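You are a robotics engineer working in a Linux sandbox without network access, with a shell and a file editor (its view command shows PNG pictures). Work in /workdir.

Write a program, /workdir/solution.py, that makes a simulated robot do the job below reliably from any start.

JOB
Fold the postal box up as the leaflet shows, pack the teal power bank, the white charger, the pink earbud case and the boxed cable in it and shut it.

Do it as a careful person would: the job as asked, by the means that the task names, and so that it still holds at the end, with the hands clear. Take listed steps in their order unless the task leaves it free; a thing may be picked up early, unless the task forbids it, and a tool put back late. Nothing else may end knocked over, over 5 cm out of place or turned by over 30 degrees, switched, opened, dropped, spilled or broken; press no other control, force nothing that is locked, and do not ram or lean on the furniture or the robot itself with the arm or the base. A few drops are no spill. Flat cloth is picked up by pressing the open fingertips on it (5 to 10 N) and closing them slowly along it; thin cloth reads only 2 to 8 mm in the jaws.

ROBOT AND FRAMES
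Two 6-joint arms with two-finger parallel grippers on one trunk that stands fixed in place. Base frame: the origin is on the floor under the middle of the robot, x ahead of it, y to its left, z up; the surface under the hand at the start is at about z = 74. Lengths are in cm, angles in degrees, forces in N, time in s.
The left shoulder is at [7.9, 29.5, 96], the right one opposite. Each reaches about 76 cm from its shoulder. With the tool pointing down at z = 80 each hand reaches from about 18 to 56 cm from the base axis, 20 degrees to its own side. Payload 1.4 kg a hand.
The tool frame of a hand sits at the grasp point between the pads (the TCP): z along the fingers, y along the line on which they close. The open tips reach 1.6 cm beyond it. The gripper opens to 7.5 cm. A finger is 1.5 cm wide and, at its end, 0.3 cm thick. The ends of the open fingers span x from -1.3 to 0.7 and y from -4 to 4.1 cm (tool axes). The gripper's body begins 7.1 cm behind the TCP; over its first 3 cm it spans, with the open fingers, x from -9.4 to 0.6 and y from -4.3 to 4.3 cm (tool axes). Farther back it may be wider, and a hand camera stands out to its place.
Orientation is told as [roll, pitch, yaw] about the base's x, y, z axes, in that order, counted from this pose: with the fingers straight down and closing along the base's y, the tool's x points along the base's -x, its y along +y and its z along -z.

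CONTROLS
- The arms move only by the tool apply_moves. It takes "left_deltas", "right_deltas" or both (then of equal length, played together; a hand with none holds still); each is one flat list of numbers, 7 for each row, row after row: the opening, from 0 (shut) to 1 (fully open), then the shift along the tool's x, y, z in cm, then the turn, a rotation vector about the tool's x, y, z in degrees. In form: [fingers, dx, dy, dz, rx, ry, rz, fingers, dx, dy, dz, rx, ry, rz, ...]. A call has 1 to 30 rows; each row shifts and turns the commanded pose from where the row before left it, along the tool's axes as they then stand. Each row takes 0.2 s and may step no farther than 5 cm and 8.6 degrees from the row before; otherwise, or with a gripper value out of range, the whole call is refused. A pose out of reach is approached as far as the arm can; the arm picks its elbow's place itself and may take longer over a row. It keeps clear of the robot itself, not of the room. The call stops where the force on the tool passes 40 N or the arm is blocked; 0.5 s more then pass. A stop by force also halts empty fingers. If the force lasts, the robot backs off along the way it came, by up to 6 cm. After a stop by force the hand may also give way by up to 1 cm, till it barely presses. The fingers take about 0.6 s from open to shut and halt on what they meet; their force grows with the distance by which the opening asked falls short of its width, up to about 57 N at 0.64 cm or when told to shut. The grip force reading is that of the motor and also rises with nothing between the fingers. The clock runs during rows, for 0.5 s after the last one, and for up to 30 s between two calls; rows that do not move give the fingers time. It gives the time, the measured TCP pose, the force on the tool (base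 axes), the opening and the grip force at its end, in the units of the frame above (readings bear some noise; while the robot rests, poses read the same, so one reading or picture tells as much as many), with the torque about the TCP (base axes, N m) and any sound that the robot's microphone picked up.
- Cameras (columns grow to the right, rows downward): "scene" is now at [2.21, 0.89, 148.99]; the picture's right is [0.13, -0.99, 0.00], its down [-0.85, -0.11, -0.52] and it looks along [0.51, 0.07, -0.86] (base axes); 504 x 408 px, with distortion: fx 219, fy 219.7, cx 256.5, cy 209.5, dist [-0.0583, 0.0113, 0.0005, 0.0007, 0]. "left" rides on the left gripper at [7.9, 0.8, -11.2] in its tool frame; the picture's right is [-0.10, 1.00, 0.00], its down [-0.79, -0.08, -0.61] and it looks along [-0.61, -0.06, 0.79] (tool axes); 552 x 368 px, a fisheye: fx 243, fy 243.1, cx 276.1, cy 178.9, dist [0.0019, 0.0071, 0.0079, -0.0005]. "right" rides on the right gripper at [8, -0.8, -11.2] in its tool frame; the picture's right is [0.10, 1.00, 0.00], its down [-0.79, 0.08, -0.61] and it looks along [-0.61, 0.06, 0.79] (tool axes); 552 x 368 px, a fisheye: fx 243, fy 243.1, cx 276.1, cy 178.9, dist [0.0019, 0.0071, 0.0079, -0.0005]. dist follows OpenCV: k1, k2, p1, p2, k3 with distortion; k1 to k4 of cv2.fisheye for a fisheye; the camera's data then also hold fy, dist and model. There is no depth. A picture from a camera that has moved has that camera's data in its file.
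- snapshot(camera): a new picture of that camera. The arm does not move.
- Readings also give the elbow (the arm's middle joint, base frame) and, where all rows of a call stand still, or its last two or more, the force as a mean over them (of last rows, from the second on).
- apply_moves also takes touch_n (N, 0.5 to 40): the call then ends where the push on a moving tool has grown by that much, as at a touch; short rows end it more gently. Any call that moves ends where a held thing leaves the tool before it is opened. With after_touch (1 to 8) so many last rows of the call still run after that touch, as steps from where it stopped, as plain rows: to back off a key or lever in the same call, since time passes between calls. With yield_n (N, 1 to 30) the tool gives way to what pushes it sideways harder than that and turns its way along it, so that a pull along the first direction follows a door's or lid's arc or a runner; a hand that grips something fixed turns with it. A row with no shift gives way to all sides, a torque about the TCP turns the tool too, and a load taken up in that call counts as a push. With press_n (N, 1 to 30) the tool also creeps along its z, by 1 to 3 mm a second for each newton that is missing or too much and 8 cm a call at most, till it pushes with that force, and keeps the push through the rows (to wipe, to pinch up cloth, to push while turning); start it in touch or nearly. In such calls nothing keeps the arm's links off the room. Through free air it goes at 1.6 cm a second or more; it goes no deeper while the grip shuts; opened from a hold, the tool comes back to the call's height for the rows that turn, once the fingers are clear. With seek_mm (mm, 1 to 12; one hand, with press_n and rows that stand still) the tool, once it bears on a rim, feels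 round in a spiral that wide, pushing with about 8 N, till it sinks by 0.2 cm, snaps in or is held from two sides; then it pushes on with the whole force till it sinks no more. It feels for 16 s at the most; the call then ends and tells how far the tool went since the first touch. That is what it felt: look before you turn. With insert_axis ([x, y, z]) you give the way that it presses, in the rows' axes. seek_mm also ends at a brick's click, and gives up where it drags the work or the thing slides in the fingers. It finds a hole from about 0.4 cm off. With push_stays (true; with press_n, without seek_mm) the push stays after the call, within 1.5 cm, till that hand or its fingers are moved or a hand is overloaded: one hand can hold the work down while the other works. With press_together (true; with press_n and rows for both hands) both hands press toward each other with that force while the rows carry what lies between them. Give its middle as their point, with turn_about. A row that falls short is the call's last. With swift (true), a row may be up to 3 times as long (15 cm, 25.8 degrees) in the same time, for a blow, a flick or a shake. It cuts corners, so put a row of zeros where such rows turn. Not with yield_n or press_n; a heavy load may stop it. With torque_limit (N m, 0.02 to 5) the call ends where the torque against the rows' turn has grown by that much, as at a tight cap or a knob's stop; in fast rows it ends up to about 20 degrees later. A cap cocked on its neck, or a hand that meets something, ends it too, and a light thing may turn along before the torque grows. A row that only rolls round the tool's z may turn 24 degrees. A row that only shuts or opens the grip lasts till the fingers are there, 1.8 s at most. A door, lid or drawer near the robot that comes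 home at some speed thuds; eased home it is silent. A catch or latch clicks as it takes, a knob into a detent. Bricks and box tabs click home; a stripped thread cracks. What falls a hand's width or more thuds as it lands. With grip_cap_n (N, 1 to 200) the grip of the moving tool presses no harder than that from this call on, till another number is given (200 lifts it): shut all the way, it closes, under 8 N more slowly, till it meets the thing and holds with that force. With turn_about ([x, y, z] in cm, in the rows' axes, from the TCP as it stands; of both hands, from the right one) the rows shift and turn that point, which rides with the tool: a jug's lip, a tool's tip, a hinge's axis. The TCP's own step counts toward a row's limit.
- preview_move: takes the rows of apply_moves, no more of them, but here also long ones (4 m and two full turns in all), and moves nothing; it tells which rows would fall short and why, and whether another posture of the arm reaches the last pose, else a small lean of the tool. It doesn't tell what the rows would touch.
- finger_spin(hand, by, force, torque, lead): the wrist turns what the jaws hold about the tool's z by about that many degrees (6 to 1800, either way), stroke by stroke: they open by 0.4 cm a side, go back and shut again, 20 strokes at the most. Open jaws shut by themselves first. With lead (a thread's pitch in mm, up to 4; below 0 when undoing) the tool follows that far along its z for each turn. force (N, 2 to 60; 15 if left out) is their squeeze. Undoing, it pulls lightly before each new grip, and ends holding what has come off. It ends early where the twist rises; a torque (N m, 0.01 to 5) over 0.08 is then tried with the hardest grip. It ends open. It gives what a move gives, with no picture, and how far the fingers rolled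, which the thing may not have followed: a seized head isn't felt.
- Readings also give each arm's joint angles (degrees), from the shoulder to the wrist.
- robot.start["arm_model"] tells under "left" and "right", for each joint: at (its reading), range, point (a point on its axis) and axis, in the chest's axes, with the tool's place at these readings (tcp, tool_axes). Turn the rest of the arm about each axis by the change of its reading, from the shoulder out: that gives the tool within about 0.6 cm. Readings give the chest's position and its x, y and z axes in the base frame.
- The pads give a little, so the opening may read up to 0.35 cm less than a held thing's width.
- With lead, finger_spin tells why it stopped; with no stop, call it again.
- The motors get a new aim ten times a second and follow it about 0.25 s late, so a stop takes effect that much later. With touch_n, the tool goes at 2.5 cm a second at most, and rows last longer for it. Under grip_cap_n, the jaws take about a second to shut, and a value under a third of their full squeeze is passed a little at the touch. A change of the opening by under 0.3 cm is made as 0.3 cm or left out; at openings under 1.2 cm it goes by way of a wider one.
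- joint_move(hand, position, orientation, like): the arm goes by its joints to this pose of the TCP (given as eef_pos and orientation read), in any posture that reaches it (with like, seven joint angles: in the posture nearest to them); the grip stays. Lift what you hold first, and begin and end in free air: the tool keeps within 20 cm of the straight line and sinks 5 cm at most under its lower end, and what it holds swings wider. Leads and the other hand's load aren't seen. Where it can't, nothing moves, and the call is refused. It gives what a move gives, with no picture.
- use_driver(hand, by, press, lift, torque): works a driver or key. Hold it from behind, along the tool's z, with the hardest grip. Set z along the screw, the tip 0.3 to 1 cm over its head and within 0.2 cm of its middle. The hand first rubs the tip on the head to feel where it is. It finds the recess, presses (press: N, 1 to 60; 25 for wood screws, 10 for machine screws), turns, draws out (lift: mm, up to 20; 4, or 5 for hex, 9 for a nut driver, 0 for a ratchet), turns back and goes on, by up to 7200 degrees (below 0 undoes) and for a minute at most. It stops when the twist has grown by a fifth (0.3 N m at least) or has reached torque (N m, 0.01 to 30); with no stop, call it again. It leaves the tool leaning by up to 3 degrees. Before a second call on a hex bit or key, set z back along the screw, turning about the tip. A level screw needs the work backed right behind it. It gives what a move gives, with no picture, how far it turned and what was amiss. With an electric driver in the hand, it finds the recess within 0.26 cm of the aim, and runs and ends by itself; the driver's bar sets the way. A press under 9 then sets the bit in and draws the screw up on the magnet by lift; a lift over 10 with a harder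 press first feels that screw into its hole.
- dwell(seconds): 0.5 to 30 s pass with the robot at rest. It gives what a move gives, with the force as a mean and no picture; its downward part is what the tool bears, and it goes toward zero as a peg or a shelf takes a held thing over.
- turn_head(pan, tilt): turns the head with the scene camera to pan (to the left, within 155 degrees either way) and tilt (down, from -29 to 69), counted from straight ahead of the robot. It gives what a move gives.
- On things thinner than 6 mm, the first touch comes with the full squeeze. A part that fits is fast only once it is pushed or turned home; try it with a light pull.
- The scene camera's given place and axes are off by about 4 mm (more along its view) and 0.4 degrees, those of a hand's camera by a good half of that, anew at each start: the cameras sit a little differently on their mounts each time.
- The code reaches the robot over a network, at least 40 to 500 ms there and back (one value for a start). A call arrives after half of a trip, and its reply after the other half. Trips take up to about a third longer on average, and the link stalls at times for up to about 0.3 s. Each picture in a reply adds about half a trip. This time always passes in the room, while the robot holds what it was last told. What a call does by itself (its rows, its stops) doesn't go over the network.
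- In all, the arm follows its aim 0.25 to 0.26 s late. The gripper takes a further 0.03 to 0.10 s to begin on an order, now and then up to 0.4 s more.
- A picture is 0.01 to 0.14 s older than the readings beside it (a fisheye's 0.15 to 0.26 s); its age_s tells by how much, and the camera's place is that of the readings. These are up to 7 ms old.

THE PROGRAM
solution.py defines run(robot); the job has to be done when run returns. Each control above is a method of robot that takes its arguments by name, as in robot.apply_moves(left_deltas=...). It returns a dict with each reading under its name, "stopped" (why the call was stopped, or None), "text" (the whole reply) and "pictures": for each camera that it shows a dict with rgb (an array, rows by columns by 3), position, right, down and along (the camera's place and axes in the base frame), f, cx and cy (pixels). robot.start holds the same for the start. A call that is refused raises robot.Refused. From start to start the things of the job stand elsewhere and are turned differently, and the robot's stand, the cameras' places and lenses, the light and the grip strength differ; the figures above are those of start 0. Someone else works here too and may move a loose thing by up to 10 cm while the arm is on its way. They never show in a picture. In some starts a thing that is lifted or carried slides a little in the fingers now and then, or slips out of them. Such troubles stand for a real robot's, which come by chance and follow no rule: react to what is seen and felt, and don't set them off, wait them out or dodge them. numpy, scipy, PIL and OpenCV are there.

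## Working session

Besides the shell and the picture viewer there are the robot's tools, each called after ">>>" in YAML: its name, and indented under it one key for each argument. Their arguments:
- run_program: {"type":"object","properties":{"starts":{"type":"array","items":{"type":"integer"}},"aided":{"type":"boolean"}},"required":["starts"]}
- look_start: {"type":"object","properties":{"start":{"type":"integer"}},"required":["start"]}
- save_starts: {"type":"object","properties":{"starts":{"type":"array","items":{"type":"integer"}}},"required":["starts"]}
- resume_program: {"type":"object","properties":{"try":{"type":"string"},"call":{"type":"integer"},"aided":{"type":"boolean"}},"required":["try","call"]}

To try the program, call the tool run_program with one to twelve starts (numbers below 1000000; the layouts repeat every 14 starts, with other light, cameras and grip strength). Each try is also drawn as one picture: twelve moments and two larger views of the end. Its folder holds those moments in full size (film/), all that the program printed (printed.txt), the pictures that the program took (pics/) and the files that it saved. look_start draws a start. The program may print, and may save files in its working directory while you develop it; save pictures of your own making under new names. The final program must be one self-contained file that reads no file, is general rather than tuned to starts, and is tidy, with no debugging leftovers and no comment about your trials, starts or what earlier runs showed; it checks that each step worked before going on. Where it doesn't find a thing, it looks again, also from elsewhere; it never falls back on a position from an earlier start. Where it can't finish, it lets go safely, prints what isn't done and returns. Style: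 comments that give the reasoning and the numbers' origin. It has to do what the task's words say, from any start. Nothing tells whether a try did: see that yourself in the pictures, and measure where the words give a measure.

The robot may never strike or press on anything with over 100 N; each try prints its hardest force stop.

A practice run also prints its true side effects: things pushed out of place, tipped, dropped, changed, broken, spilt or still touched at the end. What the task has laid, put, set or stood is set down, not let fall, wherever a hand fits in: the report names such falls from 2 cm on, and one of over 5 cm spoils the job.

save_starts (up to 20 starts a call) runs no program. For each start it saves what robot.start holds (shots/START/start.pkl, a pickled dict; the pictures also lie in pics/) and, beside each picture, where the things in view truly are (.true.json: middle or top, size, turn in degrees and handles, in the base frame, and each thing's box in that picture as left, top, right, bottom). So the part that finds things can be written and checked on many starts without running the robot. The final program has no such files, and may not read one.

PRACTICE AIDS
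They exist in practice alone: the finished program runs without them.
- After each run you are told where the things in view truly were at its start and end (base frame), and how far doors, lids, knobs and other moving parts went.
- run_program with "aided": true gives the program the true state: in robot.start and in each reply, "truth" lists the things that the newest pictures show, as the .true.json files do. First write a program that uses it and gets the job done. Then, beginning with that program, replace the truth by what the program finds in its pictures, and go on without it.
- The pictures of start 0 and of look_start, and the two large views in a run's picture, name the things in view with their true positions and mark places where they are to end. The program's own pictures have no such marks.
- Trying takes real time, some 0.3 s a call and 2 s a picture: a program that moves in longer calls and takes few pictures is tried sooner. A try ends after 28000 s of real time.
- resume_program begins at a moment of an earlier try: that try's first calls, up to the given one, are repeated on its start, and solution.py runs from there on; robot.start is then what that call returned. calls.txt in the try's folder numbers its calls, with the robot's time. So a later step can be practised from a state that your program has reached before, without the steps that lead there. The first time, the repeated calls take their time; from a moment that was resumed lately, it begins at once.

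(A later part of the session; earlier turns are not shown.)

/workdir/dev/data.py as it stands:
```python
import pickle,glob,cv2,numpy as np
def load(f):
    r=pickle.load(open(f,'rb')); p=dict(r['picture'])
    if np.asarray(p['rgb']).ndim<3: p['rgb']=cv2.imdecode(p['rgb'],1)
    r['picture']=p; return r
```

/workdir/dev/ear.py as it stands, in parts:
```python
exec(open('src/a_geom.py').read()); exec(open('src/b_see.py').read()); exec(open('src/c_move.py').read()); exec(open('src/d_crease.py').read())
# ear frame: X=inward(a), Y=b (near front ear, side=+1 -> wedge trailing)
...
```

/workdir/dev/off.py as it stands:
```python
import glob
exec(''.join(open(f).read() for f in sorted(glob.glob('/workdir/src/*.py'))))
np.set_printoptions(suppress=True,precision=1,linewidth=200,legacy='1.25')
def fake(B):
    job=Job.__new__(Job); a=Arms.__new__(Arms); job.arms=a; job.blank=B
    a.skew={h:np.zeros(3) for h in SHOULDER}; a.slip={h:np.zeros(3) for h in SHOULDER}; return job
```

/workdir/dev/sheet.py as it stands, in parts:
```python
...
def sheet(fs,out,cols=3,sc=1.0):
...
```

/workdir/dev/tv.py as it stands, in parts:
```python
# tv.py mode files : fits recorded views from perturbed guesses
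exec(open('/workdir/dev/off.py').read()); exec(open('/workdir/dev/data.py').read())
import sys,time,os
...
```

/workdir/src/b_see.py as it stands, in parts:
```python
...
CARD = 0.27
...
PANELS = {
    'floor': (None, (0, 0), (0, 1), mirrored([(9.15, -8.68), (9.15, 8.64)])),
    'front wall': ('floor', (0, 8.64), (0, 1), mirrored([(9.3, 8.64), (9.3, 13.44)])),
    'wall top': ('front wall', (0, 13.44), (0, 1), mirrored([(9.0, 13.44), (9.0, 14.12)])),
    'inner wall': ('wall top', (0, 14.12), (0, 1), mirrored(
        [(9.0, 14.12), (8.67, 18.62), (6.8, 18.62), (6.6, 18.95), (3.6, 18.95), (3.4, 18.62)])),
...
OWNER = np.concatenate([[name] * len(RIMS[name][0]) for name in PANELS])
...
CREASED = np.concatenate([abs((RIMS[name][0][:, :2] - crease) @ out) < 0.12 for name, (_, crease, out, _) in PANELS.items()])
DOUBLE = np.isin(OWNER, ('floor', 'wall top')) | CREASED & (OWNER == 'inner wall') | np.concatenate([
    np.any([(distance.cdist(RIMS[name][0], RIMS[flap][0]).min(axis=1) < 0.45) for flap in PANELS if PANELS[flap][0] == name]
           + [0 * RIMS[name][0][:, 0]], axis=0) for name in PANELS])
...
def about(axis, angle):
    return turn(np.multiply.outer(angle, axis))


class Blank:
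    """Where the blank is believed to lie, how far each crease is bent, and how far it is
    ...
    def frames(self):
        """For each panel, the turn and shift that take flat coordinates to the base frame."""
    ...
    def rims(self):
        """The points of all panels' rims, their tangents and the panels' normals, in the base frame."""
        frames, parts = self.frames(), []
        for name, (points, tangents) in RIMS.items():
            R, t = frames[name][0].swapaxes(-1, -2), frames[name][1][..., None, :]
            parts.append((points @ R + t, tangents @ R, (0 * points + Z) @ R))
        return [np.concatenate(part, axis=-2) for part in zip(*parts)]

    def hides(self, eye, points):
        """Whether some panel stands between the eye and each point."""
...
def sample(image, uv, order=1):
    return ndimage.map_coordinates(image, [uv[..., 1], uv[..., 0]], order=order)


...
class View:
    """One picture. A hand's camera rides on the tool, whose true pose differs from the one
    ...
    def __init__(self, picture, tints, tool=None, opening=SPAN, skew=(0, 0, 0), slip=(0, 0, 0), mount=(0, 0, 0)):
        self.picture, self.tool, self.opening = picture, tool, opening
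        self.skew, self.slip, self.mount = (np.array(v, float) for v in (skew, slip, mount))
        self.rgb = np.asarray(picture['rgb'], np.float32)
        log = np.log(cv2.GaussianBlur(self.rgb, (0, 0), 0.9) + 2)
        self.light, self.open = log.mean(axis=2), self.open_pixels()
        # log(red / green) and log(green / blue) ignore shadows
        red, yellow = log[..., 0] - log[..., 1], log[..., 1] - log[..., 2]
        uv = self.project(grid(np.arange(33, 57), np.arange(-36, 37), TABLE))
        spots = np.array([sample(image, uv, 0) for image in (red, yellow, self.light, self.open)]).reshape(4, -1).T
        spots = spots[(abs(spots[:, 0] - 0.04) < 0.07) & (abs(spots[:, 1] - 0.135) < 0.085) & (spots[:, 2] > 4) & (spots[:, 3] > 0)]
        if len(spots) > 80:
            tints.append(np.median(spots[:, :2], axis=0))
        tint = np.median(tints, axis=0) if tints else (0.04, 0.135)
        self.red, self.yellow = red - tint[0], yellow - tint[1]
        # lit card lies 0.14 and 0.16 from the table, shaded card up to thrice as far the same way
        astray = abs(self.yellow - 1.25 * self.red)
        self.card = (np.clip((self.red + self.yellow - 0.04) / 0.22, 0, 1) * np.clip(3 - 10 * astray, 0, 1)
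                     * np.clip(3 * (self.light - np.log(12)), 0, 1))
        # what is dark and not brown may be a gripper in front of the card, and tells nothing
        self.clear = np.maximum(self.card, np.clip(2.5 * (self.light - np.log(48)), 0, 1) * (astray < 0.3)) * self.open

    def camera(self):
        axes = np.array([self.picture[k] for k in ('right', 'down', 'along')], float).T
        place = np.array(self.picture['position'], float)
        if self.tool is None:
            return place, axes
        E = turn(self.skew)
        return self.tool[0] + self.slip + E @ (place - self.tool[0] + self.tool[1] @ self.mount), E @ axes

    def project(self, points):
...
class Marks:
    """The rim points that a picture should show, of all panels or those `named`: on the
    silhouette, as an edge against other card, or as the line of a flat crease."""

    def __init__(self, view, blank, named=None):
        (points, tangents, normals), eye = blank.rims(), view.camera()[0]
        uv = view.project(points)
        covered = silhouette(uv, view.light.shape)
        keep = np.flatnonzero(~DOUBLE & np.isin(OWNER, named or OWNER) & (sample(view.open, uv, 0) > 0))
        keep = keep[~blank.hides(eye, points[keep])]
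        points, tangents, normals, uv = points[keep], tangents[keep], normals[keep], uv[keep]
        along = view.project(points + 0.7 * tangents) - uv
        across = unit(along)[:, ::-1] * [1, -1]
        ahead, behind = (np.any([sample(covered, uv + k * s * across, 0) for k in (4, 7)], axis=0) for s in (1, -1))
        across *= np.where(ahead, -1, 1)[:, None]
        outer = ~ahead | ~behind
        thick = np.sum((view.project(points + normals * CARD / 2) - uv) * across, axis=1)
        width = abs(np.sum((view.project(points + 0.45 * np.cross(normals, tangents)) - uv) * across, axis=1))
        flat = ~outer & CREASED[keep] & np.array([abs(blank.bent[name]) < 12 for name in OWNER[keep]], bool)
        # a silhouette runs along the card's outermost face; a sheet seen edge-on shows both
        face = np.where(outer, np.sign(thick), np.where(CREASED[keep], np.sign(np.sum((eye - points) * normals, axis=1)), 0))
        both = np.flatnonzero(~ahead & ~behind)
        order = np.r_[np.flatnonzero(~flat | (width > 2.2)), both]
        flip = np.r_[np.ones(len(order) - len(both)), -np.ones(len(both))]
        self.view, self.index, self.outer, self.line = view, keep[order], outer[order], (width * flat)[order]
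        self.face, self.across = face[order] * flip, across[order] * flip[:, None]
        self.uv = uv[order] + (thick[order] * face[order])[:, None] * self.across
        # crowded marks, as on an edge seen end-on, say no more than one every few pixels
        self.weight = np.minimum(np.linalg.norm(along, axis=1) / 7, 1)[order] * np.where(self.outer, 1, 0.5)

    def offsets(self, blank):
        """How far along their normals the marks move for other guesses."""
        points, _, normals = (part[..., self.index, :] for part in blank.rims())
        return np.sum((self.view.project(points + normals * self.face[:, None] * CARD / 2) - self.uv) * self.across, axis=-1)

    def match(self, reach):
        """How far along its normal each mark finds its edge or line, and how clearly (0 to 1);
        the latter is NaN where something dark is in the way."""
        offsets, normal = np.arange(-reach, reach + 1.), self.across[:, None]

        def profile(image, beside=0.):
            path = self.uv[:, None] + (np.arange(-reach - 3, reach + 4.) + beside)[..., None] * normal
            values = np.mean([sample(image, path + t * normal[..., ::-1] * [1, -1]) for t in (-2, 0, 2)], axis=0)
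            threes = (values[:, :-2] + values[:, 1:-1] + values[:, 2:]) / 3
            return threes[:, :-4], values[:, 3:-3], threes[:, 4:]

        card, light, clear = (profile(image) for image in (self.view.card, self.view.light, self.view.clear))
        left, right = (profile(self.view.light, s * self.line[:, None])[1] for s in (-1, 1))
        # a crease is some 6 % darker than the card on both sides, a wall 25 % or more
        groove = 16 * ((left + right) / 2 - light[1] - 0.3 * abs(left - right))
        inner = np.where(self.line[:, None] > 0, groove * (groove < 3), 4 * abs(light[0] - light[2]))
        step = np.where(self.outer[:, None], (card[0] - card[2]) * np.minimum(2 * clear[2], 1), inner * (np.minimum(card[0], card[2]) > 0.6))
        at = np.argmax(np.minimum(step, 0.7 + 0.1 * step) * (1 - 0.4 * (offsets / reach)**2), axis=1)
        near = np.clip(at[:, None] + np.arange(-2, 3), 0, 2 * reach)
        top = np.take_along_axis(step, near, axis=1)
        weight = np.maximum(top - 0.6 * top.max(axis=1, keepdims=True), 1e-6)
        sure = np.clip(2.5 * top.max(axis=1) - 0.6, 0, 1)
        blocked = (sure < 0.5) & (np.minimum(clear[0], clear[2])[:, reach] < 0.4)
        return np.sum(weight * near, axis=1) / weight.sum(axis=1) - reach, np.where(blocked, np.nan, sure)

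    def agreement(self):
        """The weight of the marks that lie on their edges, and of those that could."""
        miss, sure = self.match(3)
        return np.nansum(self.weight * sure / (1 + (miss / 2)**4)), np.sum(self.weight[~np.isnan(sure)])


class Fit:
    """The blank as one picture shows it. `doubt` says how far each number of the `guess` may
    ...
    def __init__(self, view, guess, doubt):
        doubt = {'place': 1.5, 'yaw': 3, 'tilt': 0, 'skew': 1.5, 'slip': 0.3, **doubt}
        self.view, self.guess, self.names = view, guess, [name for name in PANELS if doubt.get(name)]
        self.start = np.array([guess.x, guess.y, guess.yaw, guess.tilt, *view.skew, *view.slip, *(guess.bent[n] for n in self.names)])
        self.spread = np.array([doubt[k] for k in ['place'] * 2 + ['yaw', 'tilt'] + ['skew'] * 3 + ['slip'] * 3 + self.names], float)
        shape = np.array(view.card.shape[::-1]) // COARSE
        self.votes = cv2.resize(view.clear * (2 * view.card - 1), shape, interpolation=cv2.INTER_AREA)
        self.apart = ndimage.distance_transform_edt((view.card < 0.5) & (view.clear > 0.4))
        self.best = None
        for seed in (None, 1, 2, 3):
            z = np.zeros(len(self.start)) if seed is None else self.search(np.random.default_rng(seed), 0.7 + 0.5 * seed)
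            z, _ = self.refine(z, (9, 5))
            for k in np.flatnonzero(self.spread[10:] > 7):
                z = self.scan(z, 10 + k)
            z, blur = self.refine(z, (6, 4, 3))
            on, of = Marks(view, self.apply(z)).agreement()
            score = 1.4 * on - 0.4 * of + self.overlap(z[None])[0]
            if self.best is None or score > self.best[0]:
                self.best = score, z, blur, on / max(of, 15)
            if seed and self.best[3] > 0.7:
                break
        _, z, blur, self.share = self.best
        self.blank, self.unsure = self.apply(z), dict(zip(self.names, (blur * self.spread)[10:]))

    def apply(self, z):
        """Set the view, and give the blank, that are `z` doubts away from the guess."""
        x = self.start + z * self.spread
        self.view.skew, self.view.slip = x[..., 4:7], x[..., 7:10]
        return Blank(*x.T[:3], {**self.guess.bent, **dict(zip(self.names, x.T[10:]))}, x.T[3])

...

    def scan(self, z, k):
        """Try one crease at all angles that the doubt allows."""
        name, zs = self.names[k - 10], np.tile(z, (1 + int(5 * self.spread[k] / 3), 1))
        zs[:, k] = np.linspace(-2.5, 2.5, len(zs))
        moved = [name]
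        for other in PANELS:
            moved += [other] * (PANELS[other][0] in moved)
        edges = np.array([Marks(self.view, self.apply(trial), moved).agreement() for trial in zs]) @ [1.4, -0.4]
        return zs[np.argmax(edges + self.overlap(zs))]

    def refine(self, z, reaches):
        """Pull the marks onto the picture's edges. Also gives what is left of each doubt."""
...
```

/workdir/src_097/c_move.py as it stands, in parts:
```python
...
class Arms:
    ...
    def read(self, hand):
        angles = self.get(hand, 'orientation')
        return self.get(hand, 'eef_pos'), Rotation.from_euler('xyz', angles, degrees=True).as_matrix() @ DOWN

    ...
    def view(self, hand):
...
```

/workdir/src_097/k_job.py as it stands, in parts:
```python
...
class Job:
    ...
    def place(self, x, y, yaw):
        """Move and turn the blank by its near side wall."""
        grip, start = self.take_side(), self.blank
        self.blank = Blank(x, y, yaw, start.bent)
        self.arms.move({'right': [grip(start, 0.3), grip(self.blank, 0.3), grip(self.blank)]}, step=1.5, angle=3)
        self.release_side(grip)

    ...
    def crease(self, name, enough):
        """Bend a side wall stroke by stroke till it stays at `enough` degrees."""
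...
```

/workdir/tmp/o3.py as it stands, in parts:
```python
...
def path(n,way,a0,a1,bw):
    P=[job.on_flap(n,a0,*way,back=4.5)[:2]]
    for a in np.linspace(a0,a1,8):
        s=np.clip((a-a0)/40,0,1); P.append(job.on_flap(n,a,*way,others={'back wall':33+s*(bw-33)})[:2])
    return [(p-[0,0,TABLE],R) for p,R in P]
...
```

View /workdir/tmp/o.png

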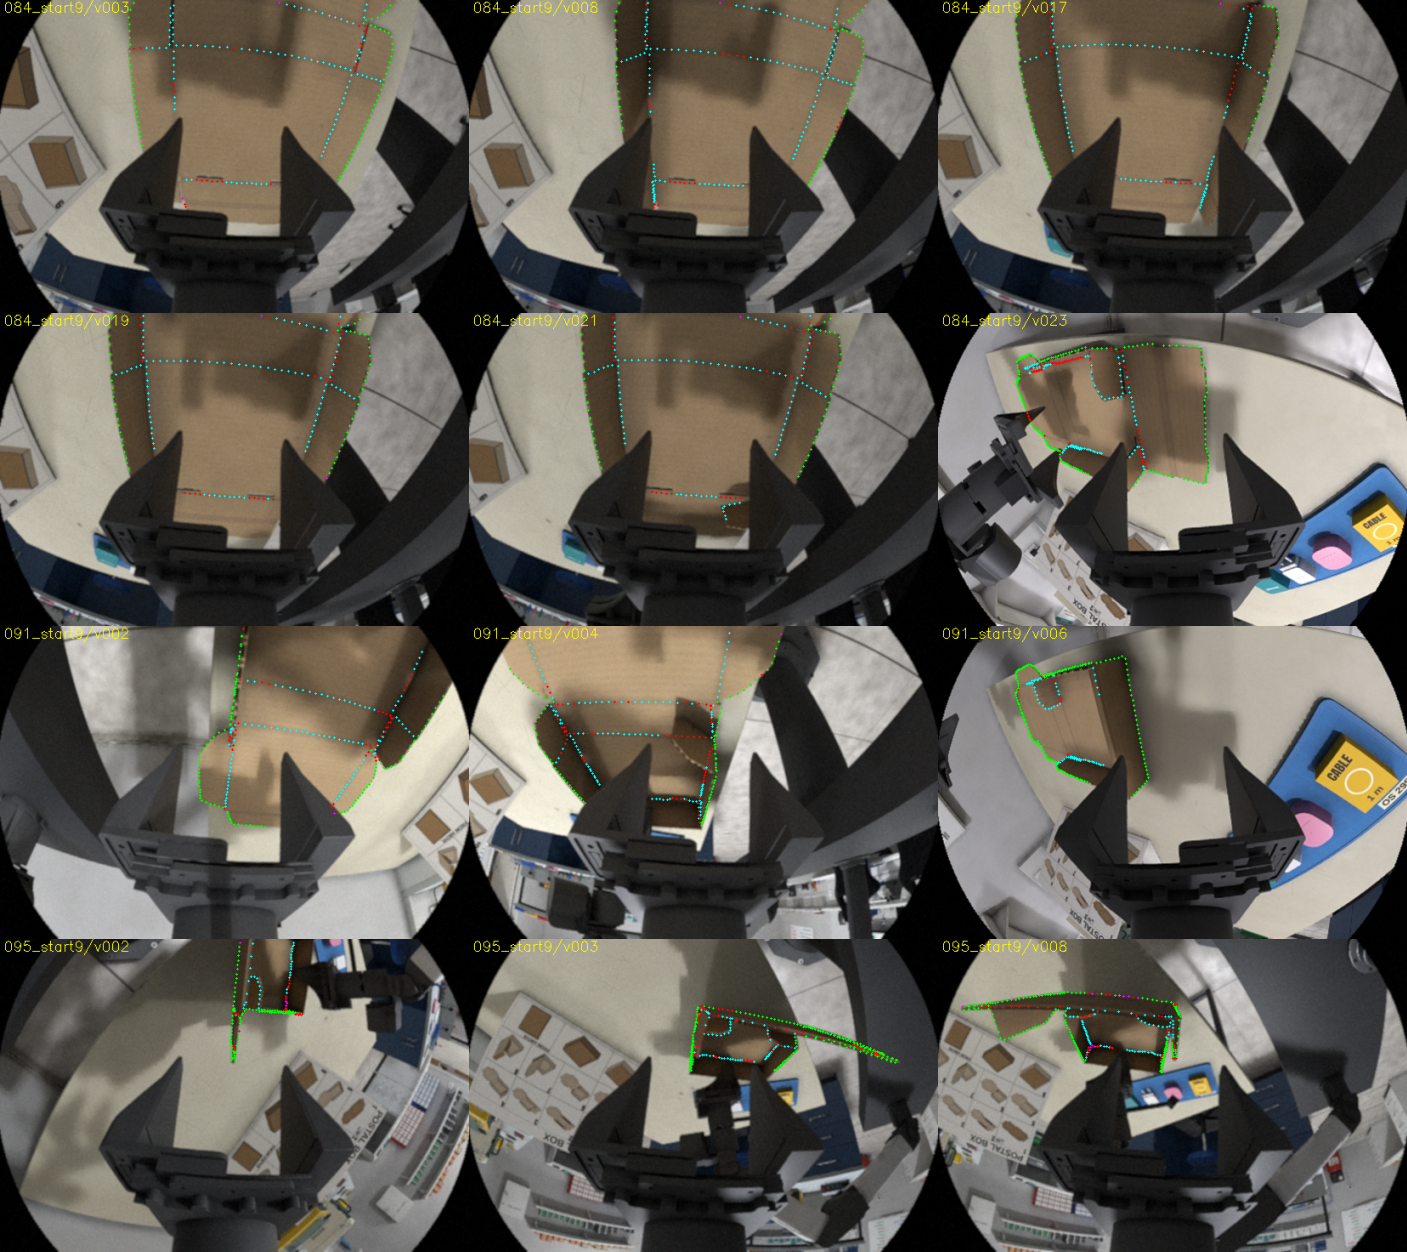

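```bash
cd /workdir; (python dev/tv.py 1 runs/082_start{0,11,2,6,8,9}/v*.pkl > tmp/a.txt; cp tmp/o.png tmp/o1.png) ; cat tmp/a.txt | cut -c1-150; python dev/tv.py 1 runs/08[5-7]_start9/v*.pkl runs/09[0-7]_start9/v*.pkl | cut -c1-170; python - <<'P'
import pickle
r=pickle.load(open('/workdir/runs/095_start9/v008.pkl','rb')); print(r['truth'], r['blank']['bent'])
P
```

```text
082_start0/v006 0.84 0.4s [ 0.1 -0.   0. ] yaw0.3 near side 25/30~6.3
082_start0/v015 0.70 0.4s [-0.1  2.4 -0.1] yaw-0.7 near side 82/82~0.9
082_start0/v020 0.84 0.4s [ 0. -0.  0.] yaw0.0 near side 18/25~5.1
082_start0/v022 0.85 0.4s [ 0.1 -0.  -0. ] yaw-0.3 near side 15/20~3.1
082_start0/v023 0.84 0.4s [ 0.2 -0.   0. ] yaw1.1 near side 42/37~3.8
082_start11/v008 0.86 0.4s [ 0.  -0.  -0.1] yaw1.9 near side 4/9~2.1
082_start11/v010 0.83 0.4s [ 0.2 -0.   0. ] yaw-0.9 near side 17/22~3.3
082_start11/v011 0.83 0.4s [ 0.1 -0.  -0. ] yaw-0.9 near side 18/25~3.7
082_start11/v012 0.86 0.4s [ 0.2 -0.1  0.1] yaw-0.7 near side 28/38~7.2
082_start11/v014 0.70 0.4s [-0.1  1.5 -0.2] yaw-0.4 near side 78/78~0.9
082_start11/v019 0.73 0.4s [-0.2  1.5 -0.1] yaw0.3 near side 81/82~0.8
082_start11/v020 0.72 0.4s [-0.2  1.4 -0.2] yaw-0.4 near side 81/82~0.9
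082_start6/v008 0.88 0.4s [ 0.  -0.1 -0. ] yaw-1.9 near side 10/14~2.8
082_start6/v009 0.84 0.4s [ 0.2 -0.  -0.1] yaw0.2 near side 2/18~3.1
082_start6/v010 0.86 0.4s [ 0. -0. -0.] yaw-0.3 near side 3/18~5.0
082_start6/v014 0.89 0.4s [-0.1 -0.  -0.2] yaw0.0 near side 11/17~3.3
082_start6/v016 0.86 0.4s [ 0.1  0.  -0.1] yaw2.6 near side 11/16~2.8
082_start6/v017 0.87 0.4s [ 0.  -0.  -0.1] yaw-0.9 near side 12/16~2.9
082_start6/v022 0.84 0.4s [ 0.  0. -0.] yaw-0.5 near side 12/16~3.1
082_start6/v026 0.84 0.4s [ 0.  0. -0.] yaw0.1 near side 11/16~3.1
082_start8/v007 0.79 0.4s [ 0.1  0.  -0. ] yaw-0.6 near side 18/23~3.9
082_start8/v008 0.81 0.4s [ 0.1 -0.   0. ] yaw-0.9 near side 26/32~8.3
082_start9/v003 0.79 0.4s [-0.1 -0.1 -0.1] yaw-3.9 near side -4/0~2.0
082_start9/v004 0.79 0.4s [-0. -0. -0.] yaw-2.0 near side -4/0~1.8
082_start9/v005 0.78 0.4s [-0.2 -0.  -0.1] yaw-2.2 near side 2/6~2.4
082_start9/v006 0.77 0.4s [-0.2 -0.  -0.1] yaw-1.9 near side 5/12~2.8
082_start9/v007 0.78 0.4s [ 0.1 -0.1 -0. ] yaw0.7 near side 14/25~3.1
082_start9/v008 0.83 0.4s [-0.2 -0.  -0.1] yaw0.1 near side 2/9~1.8
082_start9/v009 0.77 0.4s [-0. -0. -0.] yaw-0.1 near side 13/21~2.8
082_start9/v010 0.79 0.4s [-0.1 -0.1  0.1] yaw-1.8 near side 24/36~5.2
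082_start9/v028 0.85 0.4s [-0. -0.  0.] yaw0.7 far side 26/30~8.5
082_start9/v029 0.75 0.4s [ 0.1  0.  -0. ] yaw-1.4 far side 13/36~15.0
082_start9/v042 0.83 0.4s [-0.  0.  0.] yaw-1.2 far side 26/20~7.1
082_start9/v045 0.83 0.4s [-0.   0.1 -0. ] yaw0.9 far side 28/20~6.4
082_start9/v046 0.81 0.4s [ 0.1  0.  -0.2] yaw-0.7 far side 10/20~3.3
165 median [ 0.05 -0.01  0.01 -1.06  0.86  0.38] mad [0.06 0.03 0.04 1.06 0.03 0.02]
087_start9/v002 0.54 0.6s [-0. -0. -0.] yaw0.1
091_start9/v004 0.77 0.4s [ 0.2 -0.1  0.2] yaw-0.6 near back ear 10/51~1.0
091_start9/v005 0.78 0.4s [0.2 0.  0.2] yaw-1.6 near back ear 22/91~1.1
091_start9/v009 0.82 0.4s [ 0.   0.  -0.1] yaw-0.4 far back ear 35/52~1.4
091_start9/v011 0.66 0.9s [0.3 0.9 0. ] yaw0.4 back wall 21/66~1.4 lid 30/25~1.4 near wing 3/0~0.9
093_start9/v001 0.59 0.9s [-1.5  2.3 -0. ] yaw7.2 near wing 4/0~1.0
093_start9/v002 0.76 0.4s [-0.1  0.8  0.2] yaw0.4 near wing 60/60~1.1
093_start9/v003 0.50 0.9s [ 0.3  0.3 -0.1] yaw0.7 near wing 59/60~3.0
093_start9/v005 0.51 0.9s [ 0.3  0.3 -0.2] yaw-1.5 near wing 56/60~2.5
093_start9/v007 0.55 0.9s [-0.   0.3  0. ] yaw0.4 near wing 63/66~3.0
093_start9/v008 0.77 0.4s [ 0.5 -0.   0.1] yaw-2.2 near wing 31/66~0.8
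093_start9/v009 0.46 0.9s [ 0.1  0.3 -0. ] yaw-0.2 near wing 63/66~3.3
093_start9/v010 0.72 0.4s [ 0.7 -0.   0.2] yaw1.0 near wing 36/66~0.8
094_start9/v002 0.73 0.4s [-0.9  0.5  0.1] yaw1.8 near wing -2/0~1.3
094_start9/v006 0.84 0.4s [-0.2 -0.   0.2] yaw-1.7 far wing 71/75~1.0
095_start9/v002 0.69 0.8s [-0.2 -0.3 -1.5] yaw0.8 back wall 29/35~1.7 far side 95/91~1.5 far wing 4/0~1.4
095_start9/v003 0.61 0.9s [-0.6 -1.  -1. ] yaw0.8 back wall 31/37~1.6 far wing 89/83~1.6
095_start9/v004 0.71 0.4s [-0.7  0.2 -0.5] yaw2.8 back wall 31/35~1.4 lid 14/8~1.3 far wing 88/83~1.5
095_start9/v005 0.81 0.4s [-0.2  0.3 -0.6] yaw0.1 far wing 80/89~1.9
095_start9/v006 0.84 0.4s [ 0.8 -0.2  0.9] yaw0.3 near wing -1/0~1.8
095_start9/v010 0.61 0.7s [ 1.  -0.8  0.1] yaw-0.3 tuck 13/-3~0.8
67 median [-0.02 -0.02 -0.03  0.    0.81  0.38] mad [0.14 0.09 0.08 1.21 0.05 0.03]
{'front wall': 89.7, 'wall top': 77.8, 'inner wall': 102.6, 'back wall': np.float64(39.54229234300309), 'lid': 7.9, 'tuck': -4.6, 'near side': 90.1, 'near front ear': 89.6, 'near back ear': 90.5, 'near wing': 83.9, 'far side': 90.8, 'far back ear': 91.3, 'far wing': 89.2} {'floor': 0, 'front wall': 89.7, 'wall top': 77.8, 'inner wall': 102.6, 'back wall': np.float64(39.2510444374322), 'lid': 7.9, 'tuck': -4.6, 'near side': 90.1, 'near front ear': 89.6, 'near back ear': 90.5, 'near wing': np.float64(83.89990119236761), 'far side': 90.8, 'far front ear': 90, 'far back ear': 91.3, 'far wing': 89.2}
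```

View /workdir/tmp/o.png

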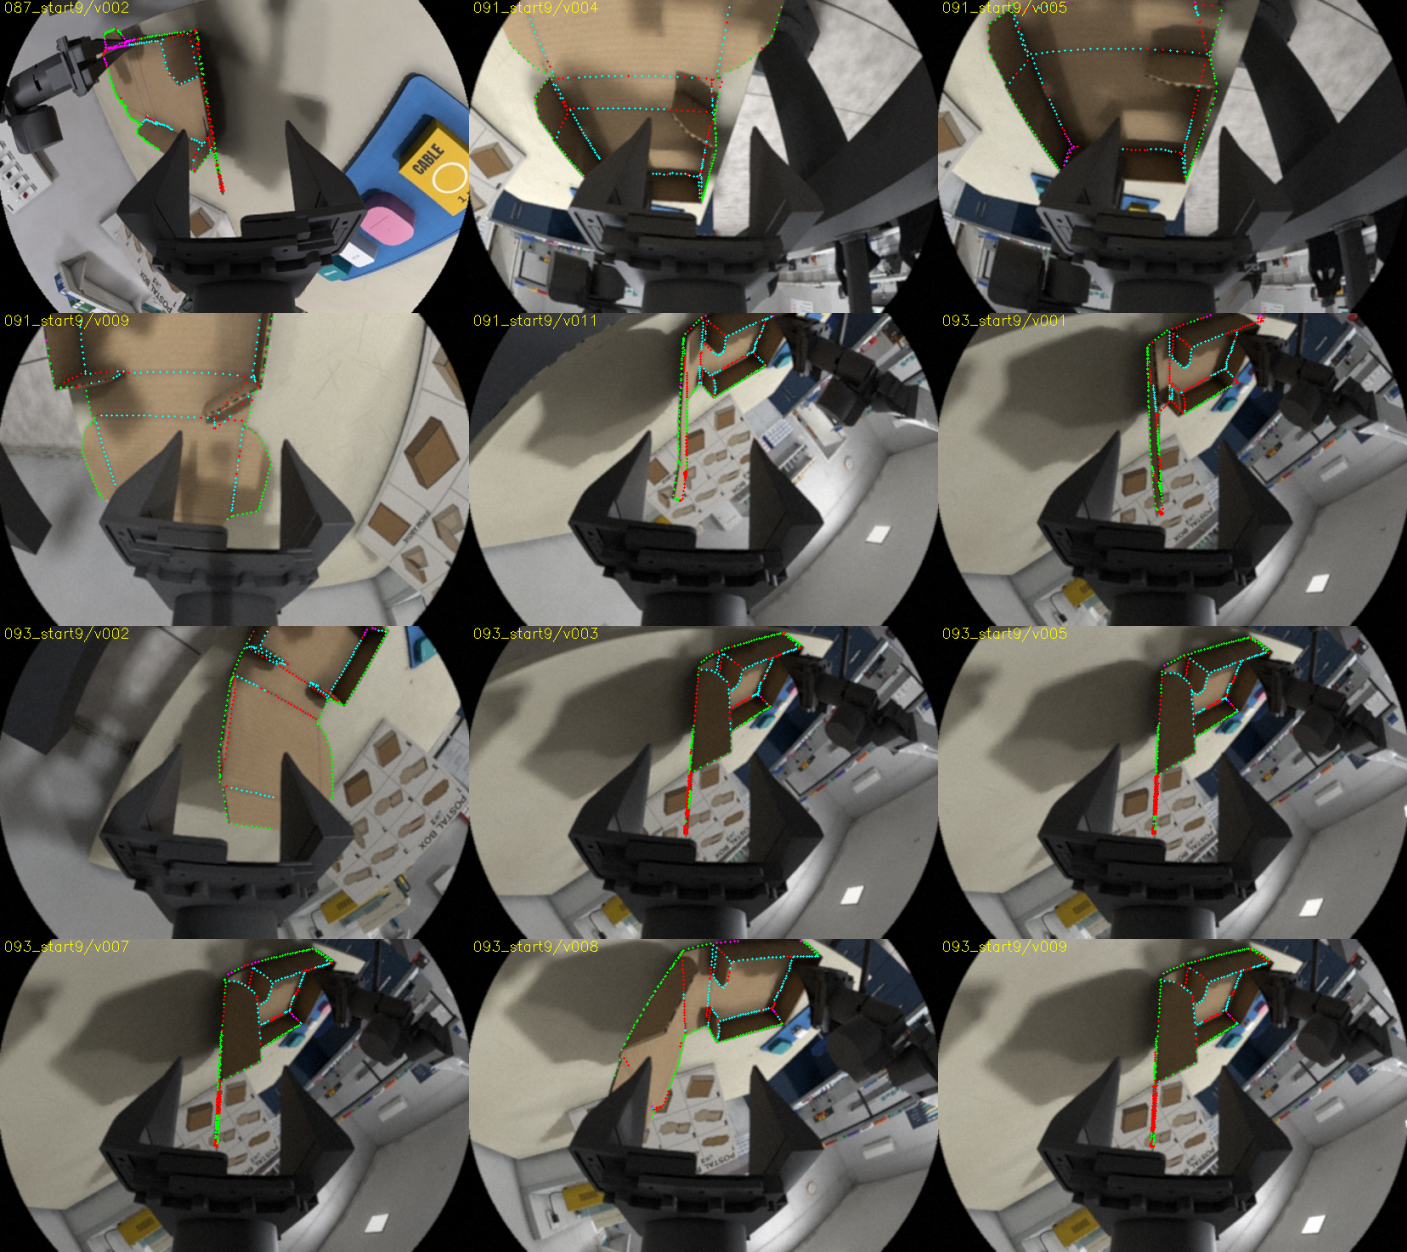

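```bash
cd /workdir; cat > tmp/z.py <<'P'
exec(open('/workdir/dev/off.py').read()); exec(open('/workdir/dev/data.py').read())
import sys; sys.path.insert(0,'/workdir/dev'); from sheet import sheet
ims=[]
for f,(x,y) in [('091_start9/v004',(260,130)),('091_start9/v005',(280,100)),('091_start9/v009',(270,100)),('093_start9/v003',(260,200)),('095_start9/v008',(100,90)),('087_start9/v002',(245,160))]:
    r=load(f'runs/{f}.pkl'); v=View(r['picture'],[],r['tool'],r['opening'],r['skew'],r['slip'],r['mount'])
    c=lambda im: im[max(0,y-60):y+60,x-60:x+60]
    g=lambda a: np.repeat(np.clip(a*255,0,255).astype(np.uint8)[...,None],3,2)
    e=cv2.GaussianBlur(abs(v.light-cv2.GaussianBlur(v.light,(0,0),2.)),(0,0),1.5)
    ims+= [np.hstack([c(v.rgb[...,::-1].astype(np.uint8)),c(g(v.card)),c(g(e*12))])]
sheet(ims,'tmp/o.png',2,2.0)
P
python tmp/z.py
```

```text
(no output)
```

View /workdir/tmp/o.png

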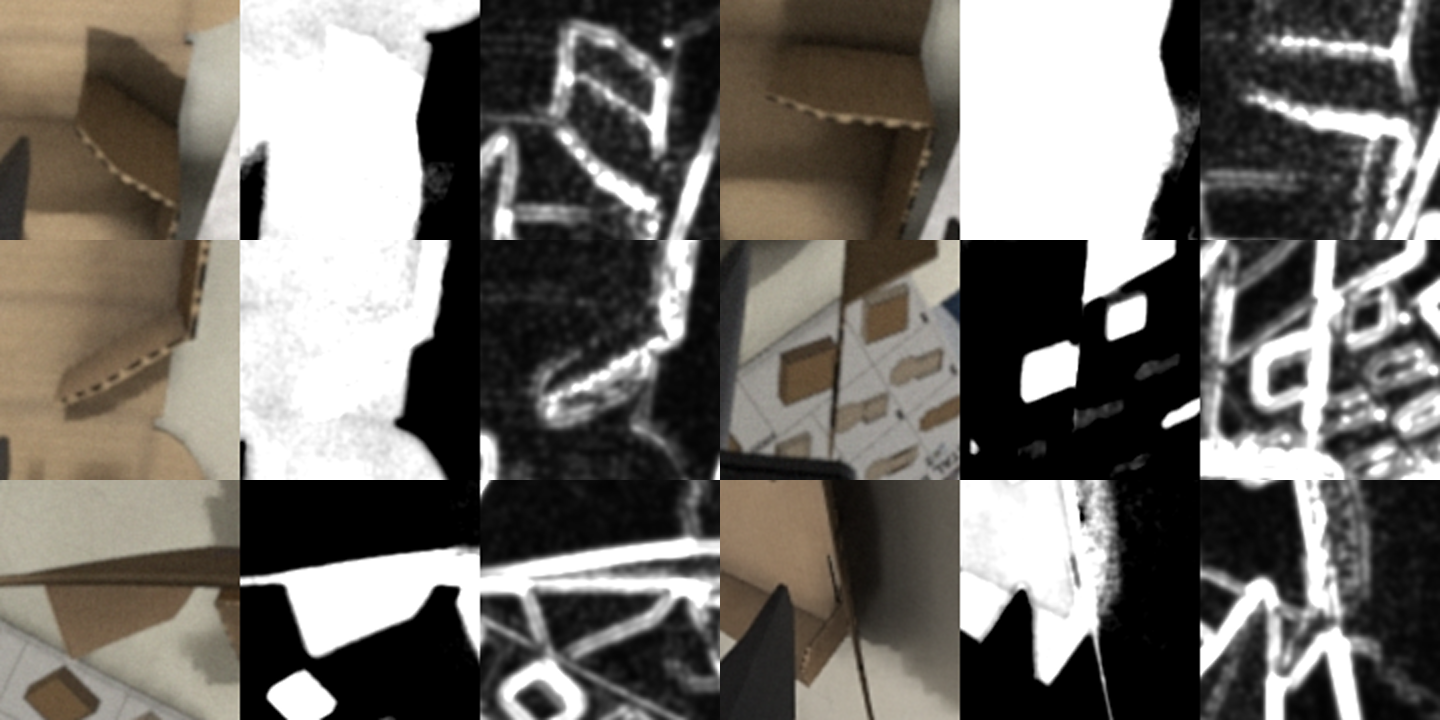

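```bash
cd /workdir; python - <<'P'
s=open('src/b_see.py').read()
s=s.replace("""        # what is dark and not brown may""","""        # fine detail, which is strongest on the card's corrugated edges
        self.busy = cv2.GaussianBlur(abs(self.light - cv2.GaussianBlur(self.light, (0, 0), 2)), (0, 0), 1.5)
        # what is dark and not brown may""")
s=s.replace('''    """The rim points that a picture should show, of all panels or those `named`: on the
    silhouette, as an edge against other card, or as the line of a flat crease."""

    def __init__(self, view, blank, named=None):''','''    """The rim points that a picture should show: on the silhouette, as an edge against other
    card, or as a dark line (a flat crease, or a sheet seen edge-on)."""

    def __init__(self, view, blank):''')
s=s.replace("~DOUBLE & np.isin(OWNER, named or OWNER) & (sample","~DOUBLE & (sample")
a=s.index("        ahead, behind = (np.any("); b=s.index("    def offsets(self")
s=s[:a]+'''        ahead, behind = (np.any([sample(covered, uv + k * s * across, 0) for k in (3, 6)], axis=0) for s in (1, -1))
        across *= np.where(ahead, -1, 1)[:, None]
        thick = np.sum((view.project(points + normals * CARD / 2) - uv) * across, axis=1)
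        width = abs(np.sum((view.project(points + 0.45 * np.cross(normals, tangents)) - uv) * across, axis=1))
        self.view, self.index, self.across, self.cut = view, keep, across, ~CREASED[keep]
        self.outer, self.thin = ahead ^ behind, ~ahead & ~behind
        flat = ahead & behind & ~self.cut & np.array([abs(blank.bent[name]) < 12 for name in OWNER[keep]], bool)
        self.line = np.where(self.thin, abs(thick) + 3, width * flat)
        # a silhouette runs along the card's outermost face, a crease along the nearer one
        self.face = np.where(self.outer, np.sign(thick), np.sign(np.sum((eye - points) * normals, axis=1)) * ~self.cut * ~self.thin)
        self.uv = uv + (thick * self.face)[:, None] * across
        # crowded marks, as on an edge seen end-on, say no more than one every few pixels
        self.weight = np.minimum(np.linalg.norm(along, axis=1) / 7, 1) * np.where(self.outer, 1, 0.6) * (~flat | (width > 2.2))

'''+s[b:]
a=s.index("        card, light, clear = (profile"); b=s.index("        at = np.argmax(np.minimum(step")
s=s[:a]+'''        card, light, clear, busy = (profile(image) for image in (self.view.card, self.view.light, self.view.clear, self.view.busy))
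        left, right = (profile(self.view.light, s * self.line[:, None])[1] for s in (-1, 1))
        groove, inside = (left + right) / 2 - light[1] - 0.3 * abs(left - right), np.minimum(card[0], card[2]) > 0.6
        # a crease is some 6 % darker than the card on both sides, a wall 25 % or more
        step = np.select([kind[:, None] for kind in (self.outer, self.thin, self.line > 0, self.cut)], [
            (card[0] - card[2]) * np.minimum(2 * clear[2], 1), 2.5 * groove, 16 * groove * (groove < 0.2) * inside,
            (14 * busy[1] + abs(light[0] - light[2])) * inside], 4 * abs(light[0] - light[2]) * inside)
'''+s[b:]
s=s.replace("""        moved = [name]
        for other in PANELS:
            moved += [other] * (PANELS[other][0] in moved)
        edges = np.array([Marks(self.view, self.apply(trial), moved).agreement() for trial in zs]) @ [1.4, -0.4]
""","""        edges = np.array([Marks(self.view, self.apply(trial)).agreement() for trial in zs]) @ [1.4, -0.4]
""")
s=s.replace('''        """Try one crease at all angles that the doubt allows."""
        name, zs = self.names[k - 10], np.tile(z, (1 + int(5 * self.spread[k] / 3), 1))
        zs[:, k] = np.linspace(-2.5, 2.5, len(zs))
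''','''        """Try one number at all values that its doubt allows."""
        values = np.arange(-2.8, 2.8, stride / self.spread[k])
        zs = np.tile(z, (1 + len(values), 1))
        zs[1:, k] = values
''').replace("def scan(self, z, k):","def scan(self, z, k, stride):")
s=s.replace("""            for k in np.flatnonzero(self.spread[10:] > 7):
                z = self.scan(z, 10 + k)
""","""            if seed and self.spread[1] > 0.5:
                z = self.scan(z, 1, 0.35)       # the silhouette says least along the box
            for k in np.flatnonzero(self.spread[10:] > 7):
                z = self.scan(z, 10 + k, 3.5)
""")
s=s.replace("self.start = np.array([guess.x, guess.y, guess.yaw,","self.start = np.array([0, 0, guess.yaw,")
s=s.replace("        return Blank(*x.T[:3], {**self.guess.bent, **dict(zip(self.names, x.T[10:]))}, x.T[3])","""        place = [self.guess.x, self.guess.y] + x[..., :2] @ about(Z, self.guess.yaw)[:2, :2].T
        return Blank(*place.T, x.T[2], {**self.guess.bent, **dict(zip(self.names, x.T[10:]))}, x.T[3])""")
s=s.replace("self.best[3] > 0.7:","self.best[3] > 0.79:")
open('src/b_see.py','w').write(s)
P
python dev/tv.py 1 runs/08[5-7]_start9/v*.pkl runs/09[0-7]_start9/v*.pkl | cut -c1-170; ALL=1 python dev/tv.py 1 runs/095_start9/v0*.pkl runs/094_start9/v002.pkl >/dev/null
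```

```text
091_start9/v005 0.80 0.6s [-0.  -0.1  0. ] yaw-1.8 near back ear 83/91~1.4
091_start9/v011 0.70 1.8s [0.2 1.  0.1] yaw0.4 back wall 22/66~1.3 lid 29/25~1.3 near wing 3/0~0.9
093_start9/v001 0.62 2.1s [-1.7  1.7  0. ] yaw6.7 near wing 4/0~1.0
093_start9/v002 0.78 1.9s [-0.1  1.   0.3] yaw0.7 near wing 60/60~1.0
094_start9/v002 0.76 1.9s [-0.9  0.6  0.1] yaw1.9 near wing -2/0~1.2
095_start9/v002 0.80 0.7s [-0.6 -0.6 -0.7] yaw1.7 back wall 31/35~1.6 far side 96/91~1.6 far wing 2/0~1.6
095_start9/v003 0.84 0.8s [-0.7 -1.5 -0.8] yaw0.7 back wall 42/37~1.9 lid -3/8~1.8 far wing 90/83~1.7
095_start9/v004 0.85 0.9s [0.6 0.4 0.2] yaw1.3 far wing 75/83~1.9
095_start9/v005 0.89 0.8s [-0.1  0.8 -0.2] yaw0.3 far wing 87/89~2.1
095_start9/v006 0.91 0.7s [0.8 0.  1. ] yaw0.5 near wing -1/0~1.7
095_start9/v010 0.69 1.1s [ 1.  -0.8  0.1] yaw-0.4 tuck 13/-3~0.8
67 median [-0.01  0.   -0.02  0.    0.84  0.78] mad [0.11 0.11 0.09 0.98 0.03 0.16]
```

View /workdir/tmp/o.png

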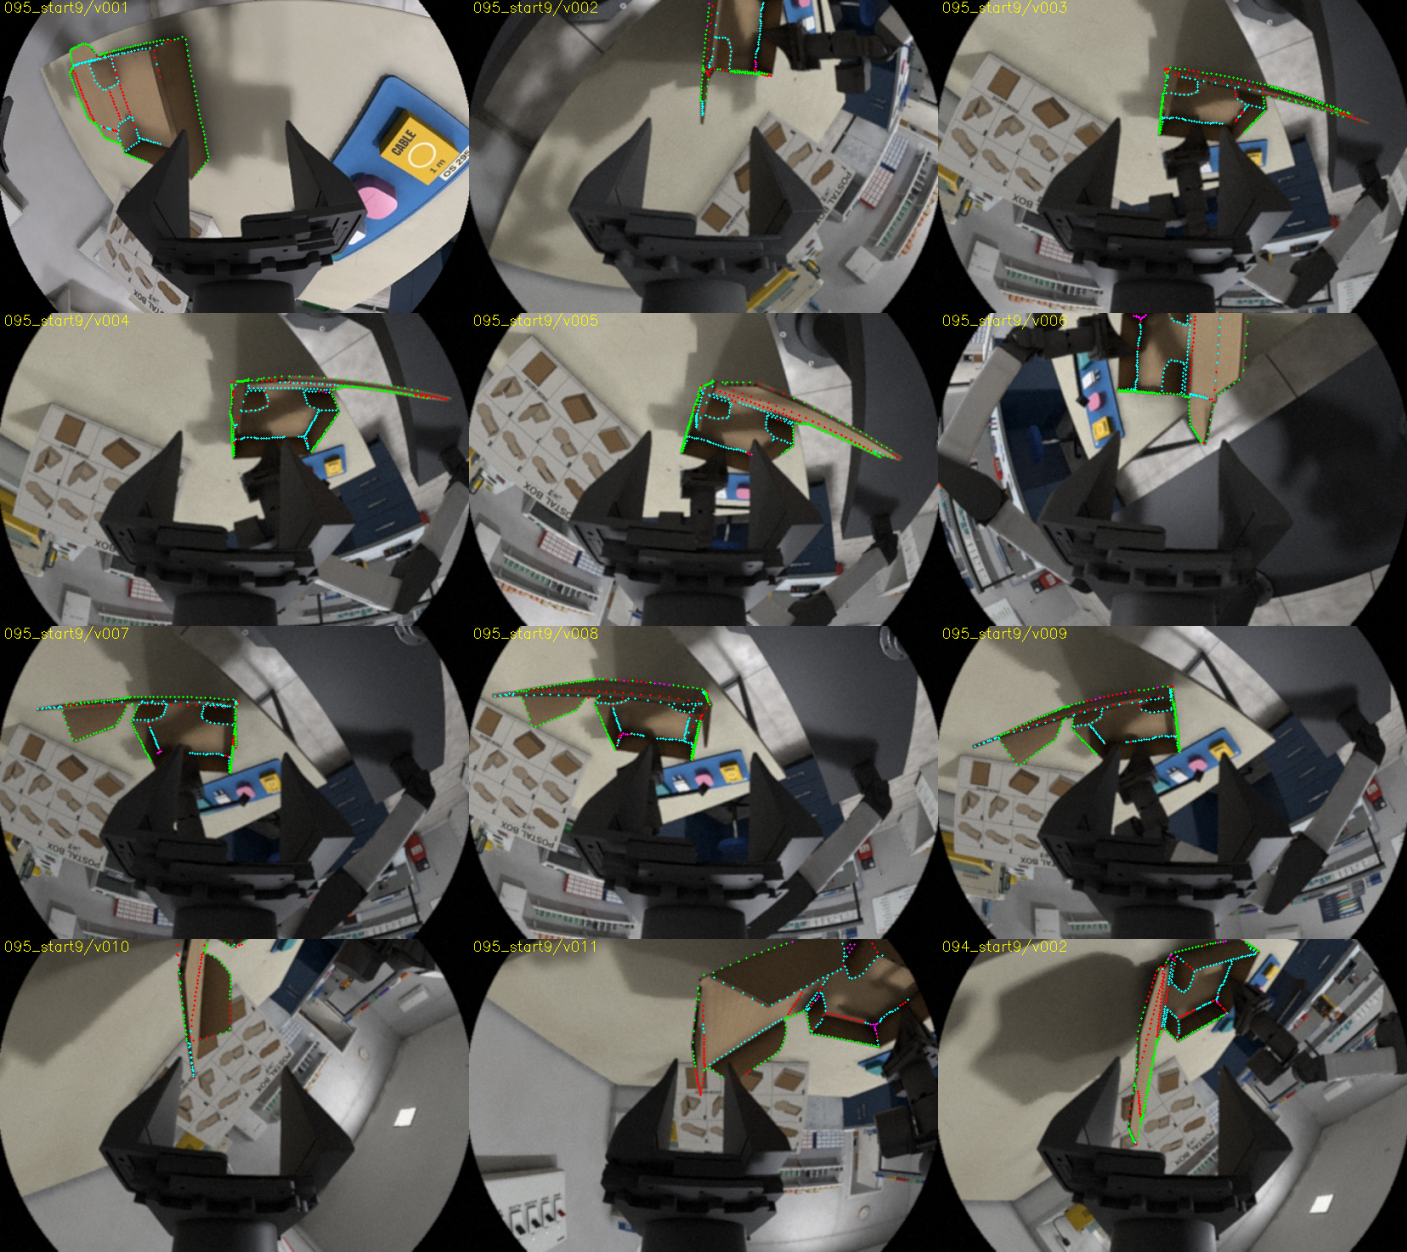

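```bash
cd /workdir; cat > tmp/z.py <<'P'
exec(open('/workdir/dev/off.py').read()); exec(open('/workdir/dev/data.py').read())
r=load('runs/095_start9/v008.pkl'); v=View(r['picture'],[],r['tool'],r['opening'],r['skew'],r['slip'],r['mount']); B=Blank(**r['blank'])
p=B.rims()[0]; eye=v.camera()[0]; k=OWNER=='far wing'
print(B.hides(eye,p[k]).mean(), sample(v.open,v.project(p[k]),0).mean(), DOUBLE[k].mean())
for n in PANELS:
    R,t=B.frames()[n]; print(n,((eye-t)@R), end=';')
print()
# edge bias
import glob
np.set_printoptions(precision=2)
for st in (0,11,2,6,8,9):
    tints=[]; out=[]
    for f in sorted(glob.glob(f'runs/082_start{st}/v*.pkl'))[1::2]:
        r=load(f); v=View(r['picture'],tints,r['tool'],r['opening'],r['skew'],r['slip'],r['mount']); b=r['blank']
        F=Fit.__new__(Fit); F.view=v; F.guess=Blank(b['x'],b['y'],b['yaw'],{**b['bent'],**r['truth']}); F.names=[]
        F.start=np.array([0,0,b['yaw'],0,*v.skew,*v.slip]); F.spread=np.array([1,1,3,0,1.5,1.5,1.5,.3,.3,.3])
        z,_=F.refine(np.zeros(10),(6,4,3)); B=F.apply(z); m=Marks(v,B); miss,sure=m.match(3); ok=m.outer&(np.nan_to_num(sure)>0.5)
        for n in ('near side','far side'):
            k=ok&(OWNER[m.index]==n)
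            if k.sum()>4: out.append((B.bent[n],np.median(miss[k]),v.slip[2]))
    out=np.array(out); print(st,[(round(np.median(out[k,1]),2),int(k.sum())) if k.any() else 0 for lo,hi in((-5,4),(4,40),(40,100)) for k in [(out[:,0]>lo)&(out[:,0]<=hi)]], np.median(out[:,2]).round(2))
P
python tmp/z.py
```

```text
0.0625 1.0 0.0
floor [ -8.  -34.8  25. ];front wall [-8.  33.3 43.7];wall top [ -8.   60.2 -10.1];inner wall [ -8.   -5.9 -42.6];back wall [ -8.  -44.6   2.9];lid [ -8.  -44.7  -1.4];tuck [ -8.  -44.8  -0.2];near side [-34.  -34.8   1.3];near front ear [-34.    9.1  43.2];near back ear [-34.   -9.2 -26.3];near wing [ -7.1 -44.7   0.7];far side [ 34.3 -34.8  16.9];far front ear [34.3 25.1 43.2];far back ear [ 34.3 -24.5 -26.7];far wing [  7.  -44.7  16.8];
0 [(-0.02, 14), (-0.17, 3), (0.07, 7)] 0.04
11 [(-0.02, 14), (-0.22, 4), (-0.02, 6)] -0.01
2 [(-0.03, 13), (-0.07, 1), (0.05, 8)] 0.24
6 [(-0.05, 14), (-0.06, 12), 0] 0.12
8 [(-0.04, 14), (-0.01, 2), (-0.03, 8)] 0.25
9 [(-0.09, 15), (-0.0, 13), (-0.06, 20)] 0.18
```

```bash
cd /workdir; cat > tmp/z.py <<'P'
exec(open('/workdir/dev/off.py').read()); exec(open('/workdir/dev/data.py').read())
r=load('runs/095_start9/v008.pkl'); v=View(r['picture'],[],r['tool'],r['opening'],r['skew'],r['slip'],r['mount']); B=Blank(**r['blank'])
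for dl in np.arange(-3,3,0.5):
    B.bent['lid']=8+dl
    p=B.rims()[0]; eye=v.camera()[0]; k=OWNER=='far wing'; m=Marks(v,B)
    print(dl,B.hides(eye,p[k]).mean(), (OWNER[m.index]=='far wing').sum(), ((eye-B.frames()['tuck'][1])@B.frames()['tuck'][0]))
for n in ('tuck','lid','far wing','inner wall'): print(cv2.convexHull(np.float32(PANELS[n][3]))[:,0].tolist())
P
python tmp/z.py;  for s in 1 2 3; do SEED=$s ALL=1 python dev/tv.py 1 runs/095_start9/v008.pkl | head -1; done
```

```text
-3.0 0.041666666666666664 46 [ -8.  -44.7   1.4]
-2.5 0.375 30 [ -8.  -44.7   1.1]
-2.0 0.3958333333333333 29 [ -8.  -44.7   0.8]
-1.5 0.0625 45 [ -8.  -44.7   0.6]
-1.0 0.020833333333333332 47 [ -8.  -44.7   0.3]
-0.5 0.041666666666666664 46 [ -8.  -44.8   0. ]
0.0 0.0625 45 [ -8.  -44.8  -0.3]
0.5 0.10416666666666667 43 [ -8.  -44.8  -0.5]
1.0 0.10416666666666667 43 [ -8.  -44.8  -0.8]
1.5 0.125 42 [ -8.  -44.8  -1.1]
2.0 0.14583333333333334 41 [ -8.  -44.8  -1.4]
2.5 0.16666666666666666 40 [ -8.  -44.8  -1.6]
[[-8.350000381469727, -29.799999237060547], [-7.099999904632568, -33.900001525878906], [7.099999904632568, -33.900001525878906], [8.350000381469727, -29.799999237060547]]
[[-8.850000381469727, -13.489999771118164], [-8.850000381469727, -29.799999237060547], [8.850000381469727, -29.799999237060547], [8.850000381469727, -13.489999771118164]]
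[[8.739999771118164, -29.100000381469727], [12.699999809265137, -27.670000076293945], [12.699999809265137, -18.600000381469727], [11.25, -16.0], [10.25, -14.899999618530273], [8.739999771118164, -14.149999618530273]]
[[9.0, 14.119999885559082], [8.670000076293945, 18.6200008392334], [6.599999904632568, 18.950000762939453], [-6.599999904632568, 18.950000762939453], [-8.670000076293945, 18.6200008392334], [-9.0, 14.119999885559082]]
095_start9/v008 0.89 0.7s [0.1 0.6 0.5] yaw0.1 near wing 82/84~1.5
095_start9/v008 0.83 0.7s [-0.7  0.6  0.8] yaw0.3 near wing 68/84~2.1
095_start9/v008 0.83 0.8s [-0.4  0.5  0.6] yaw-0.1 near wing 75/84~2.6
```

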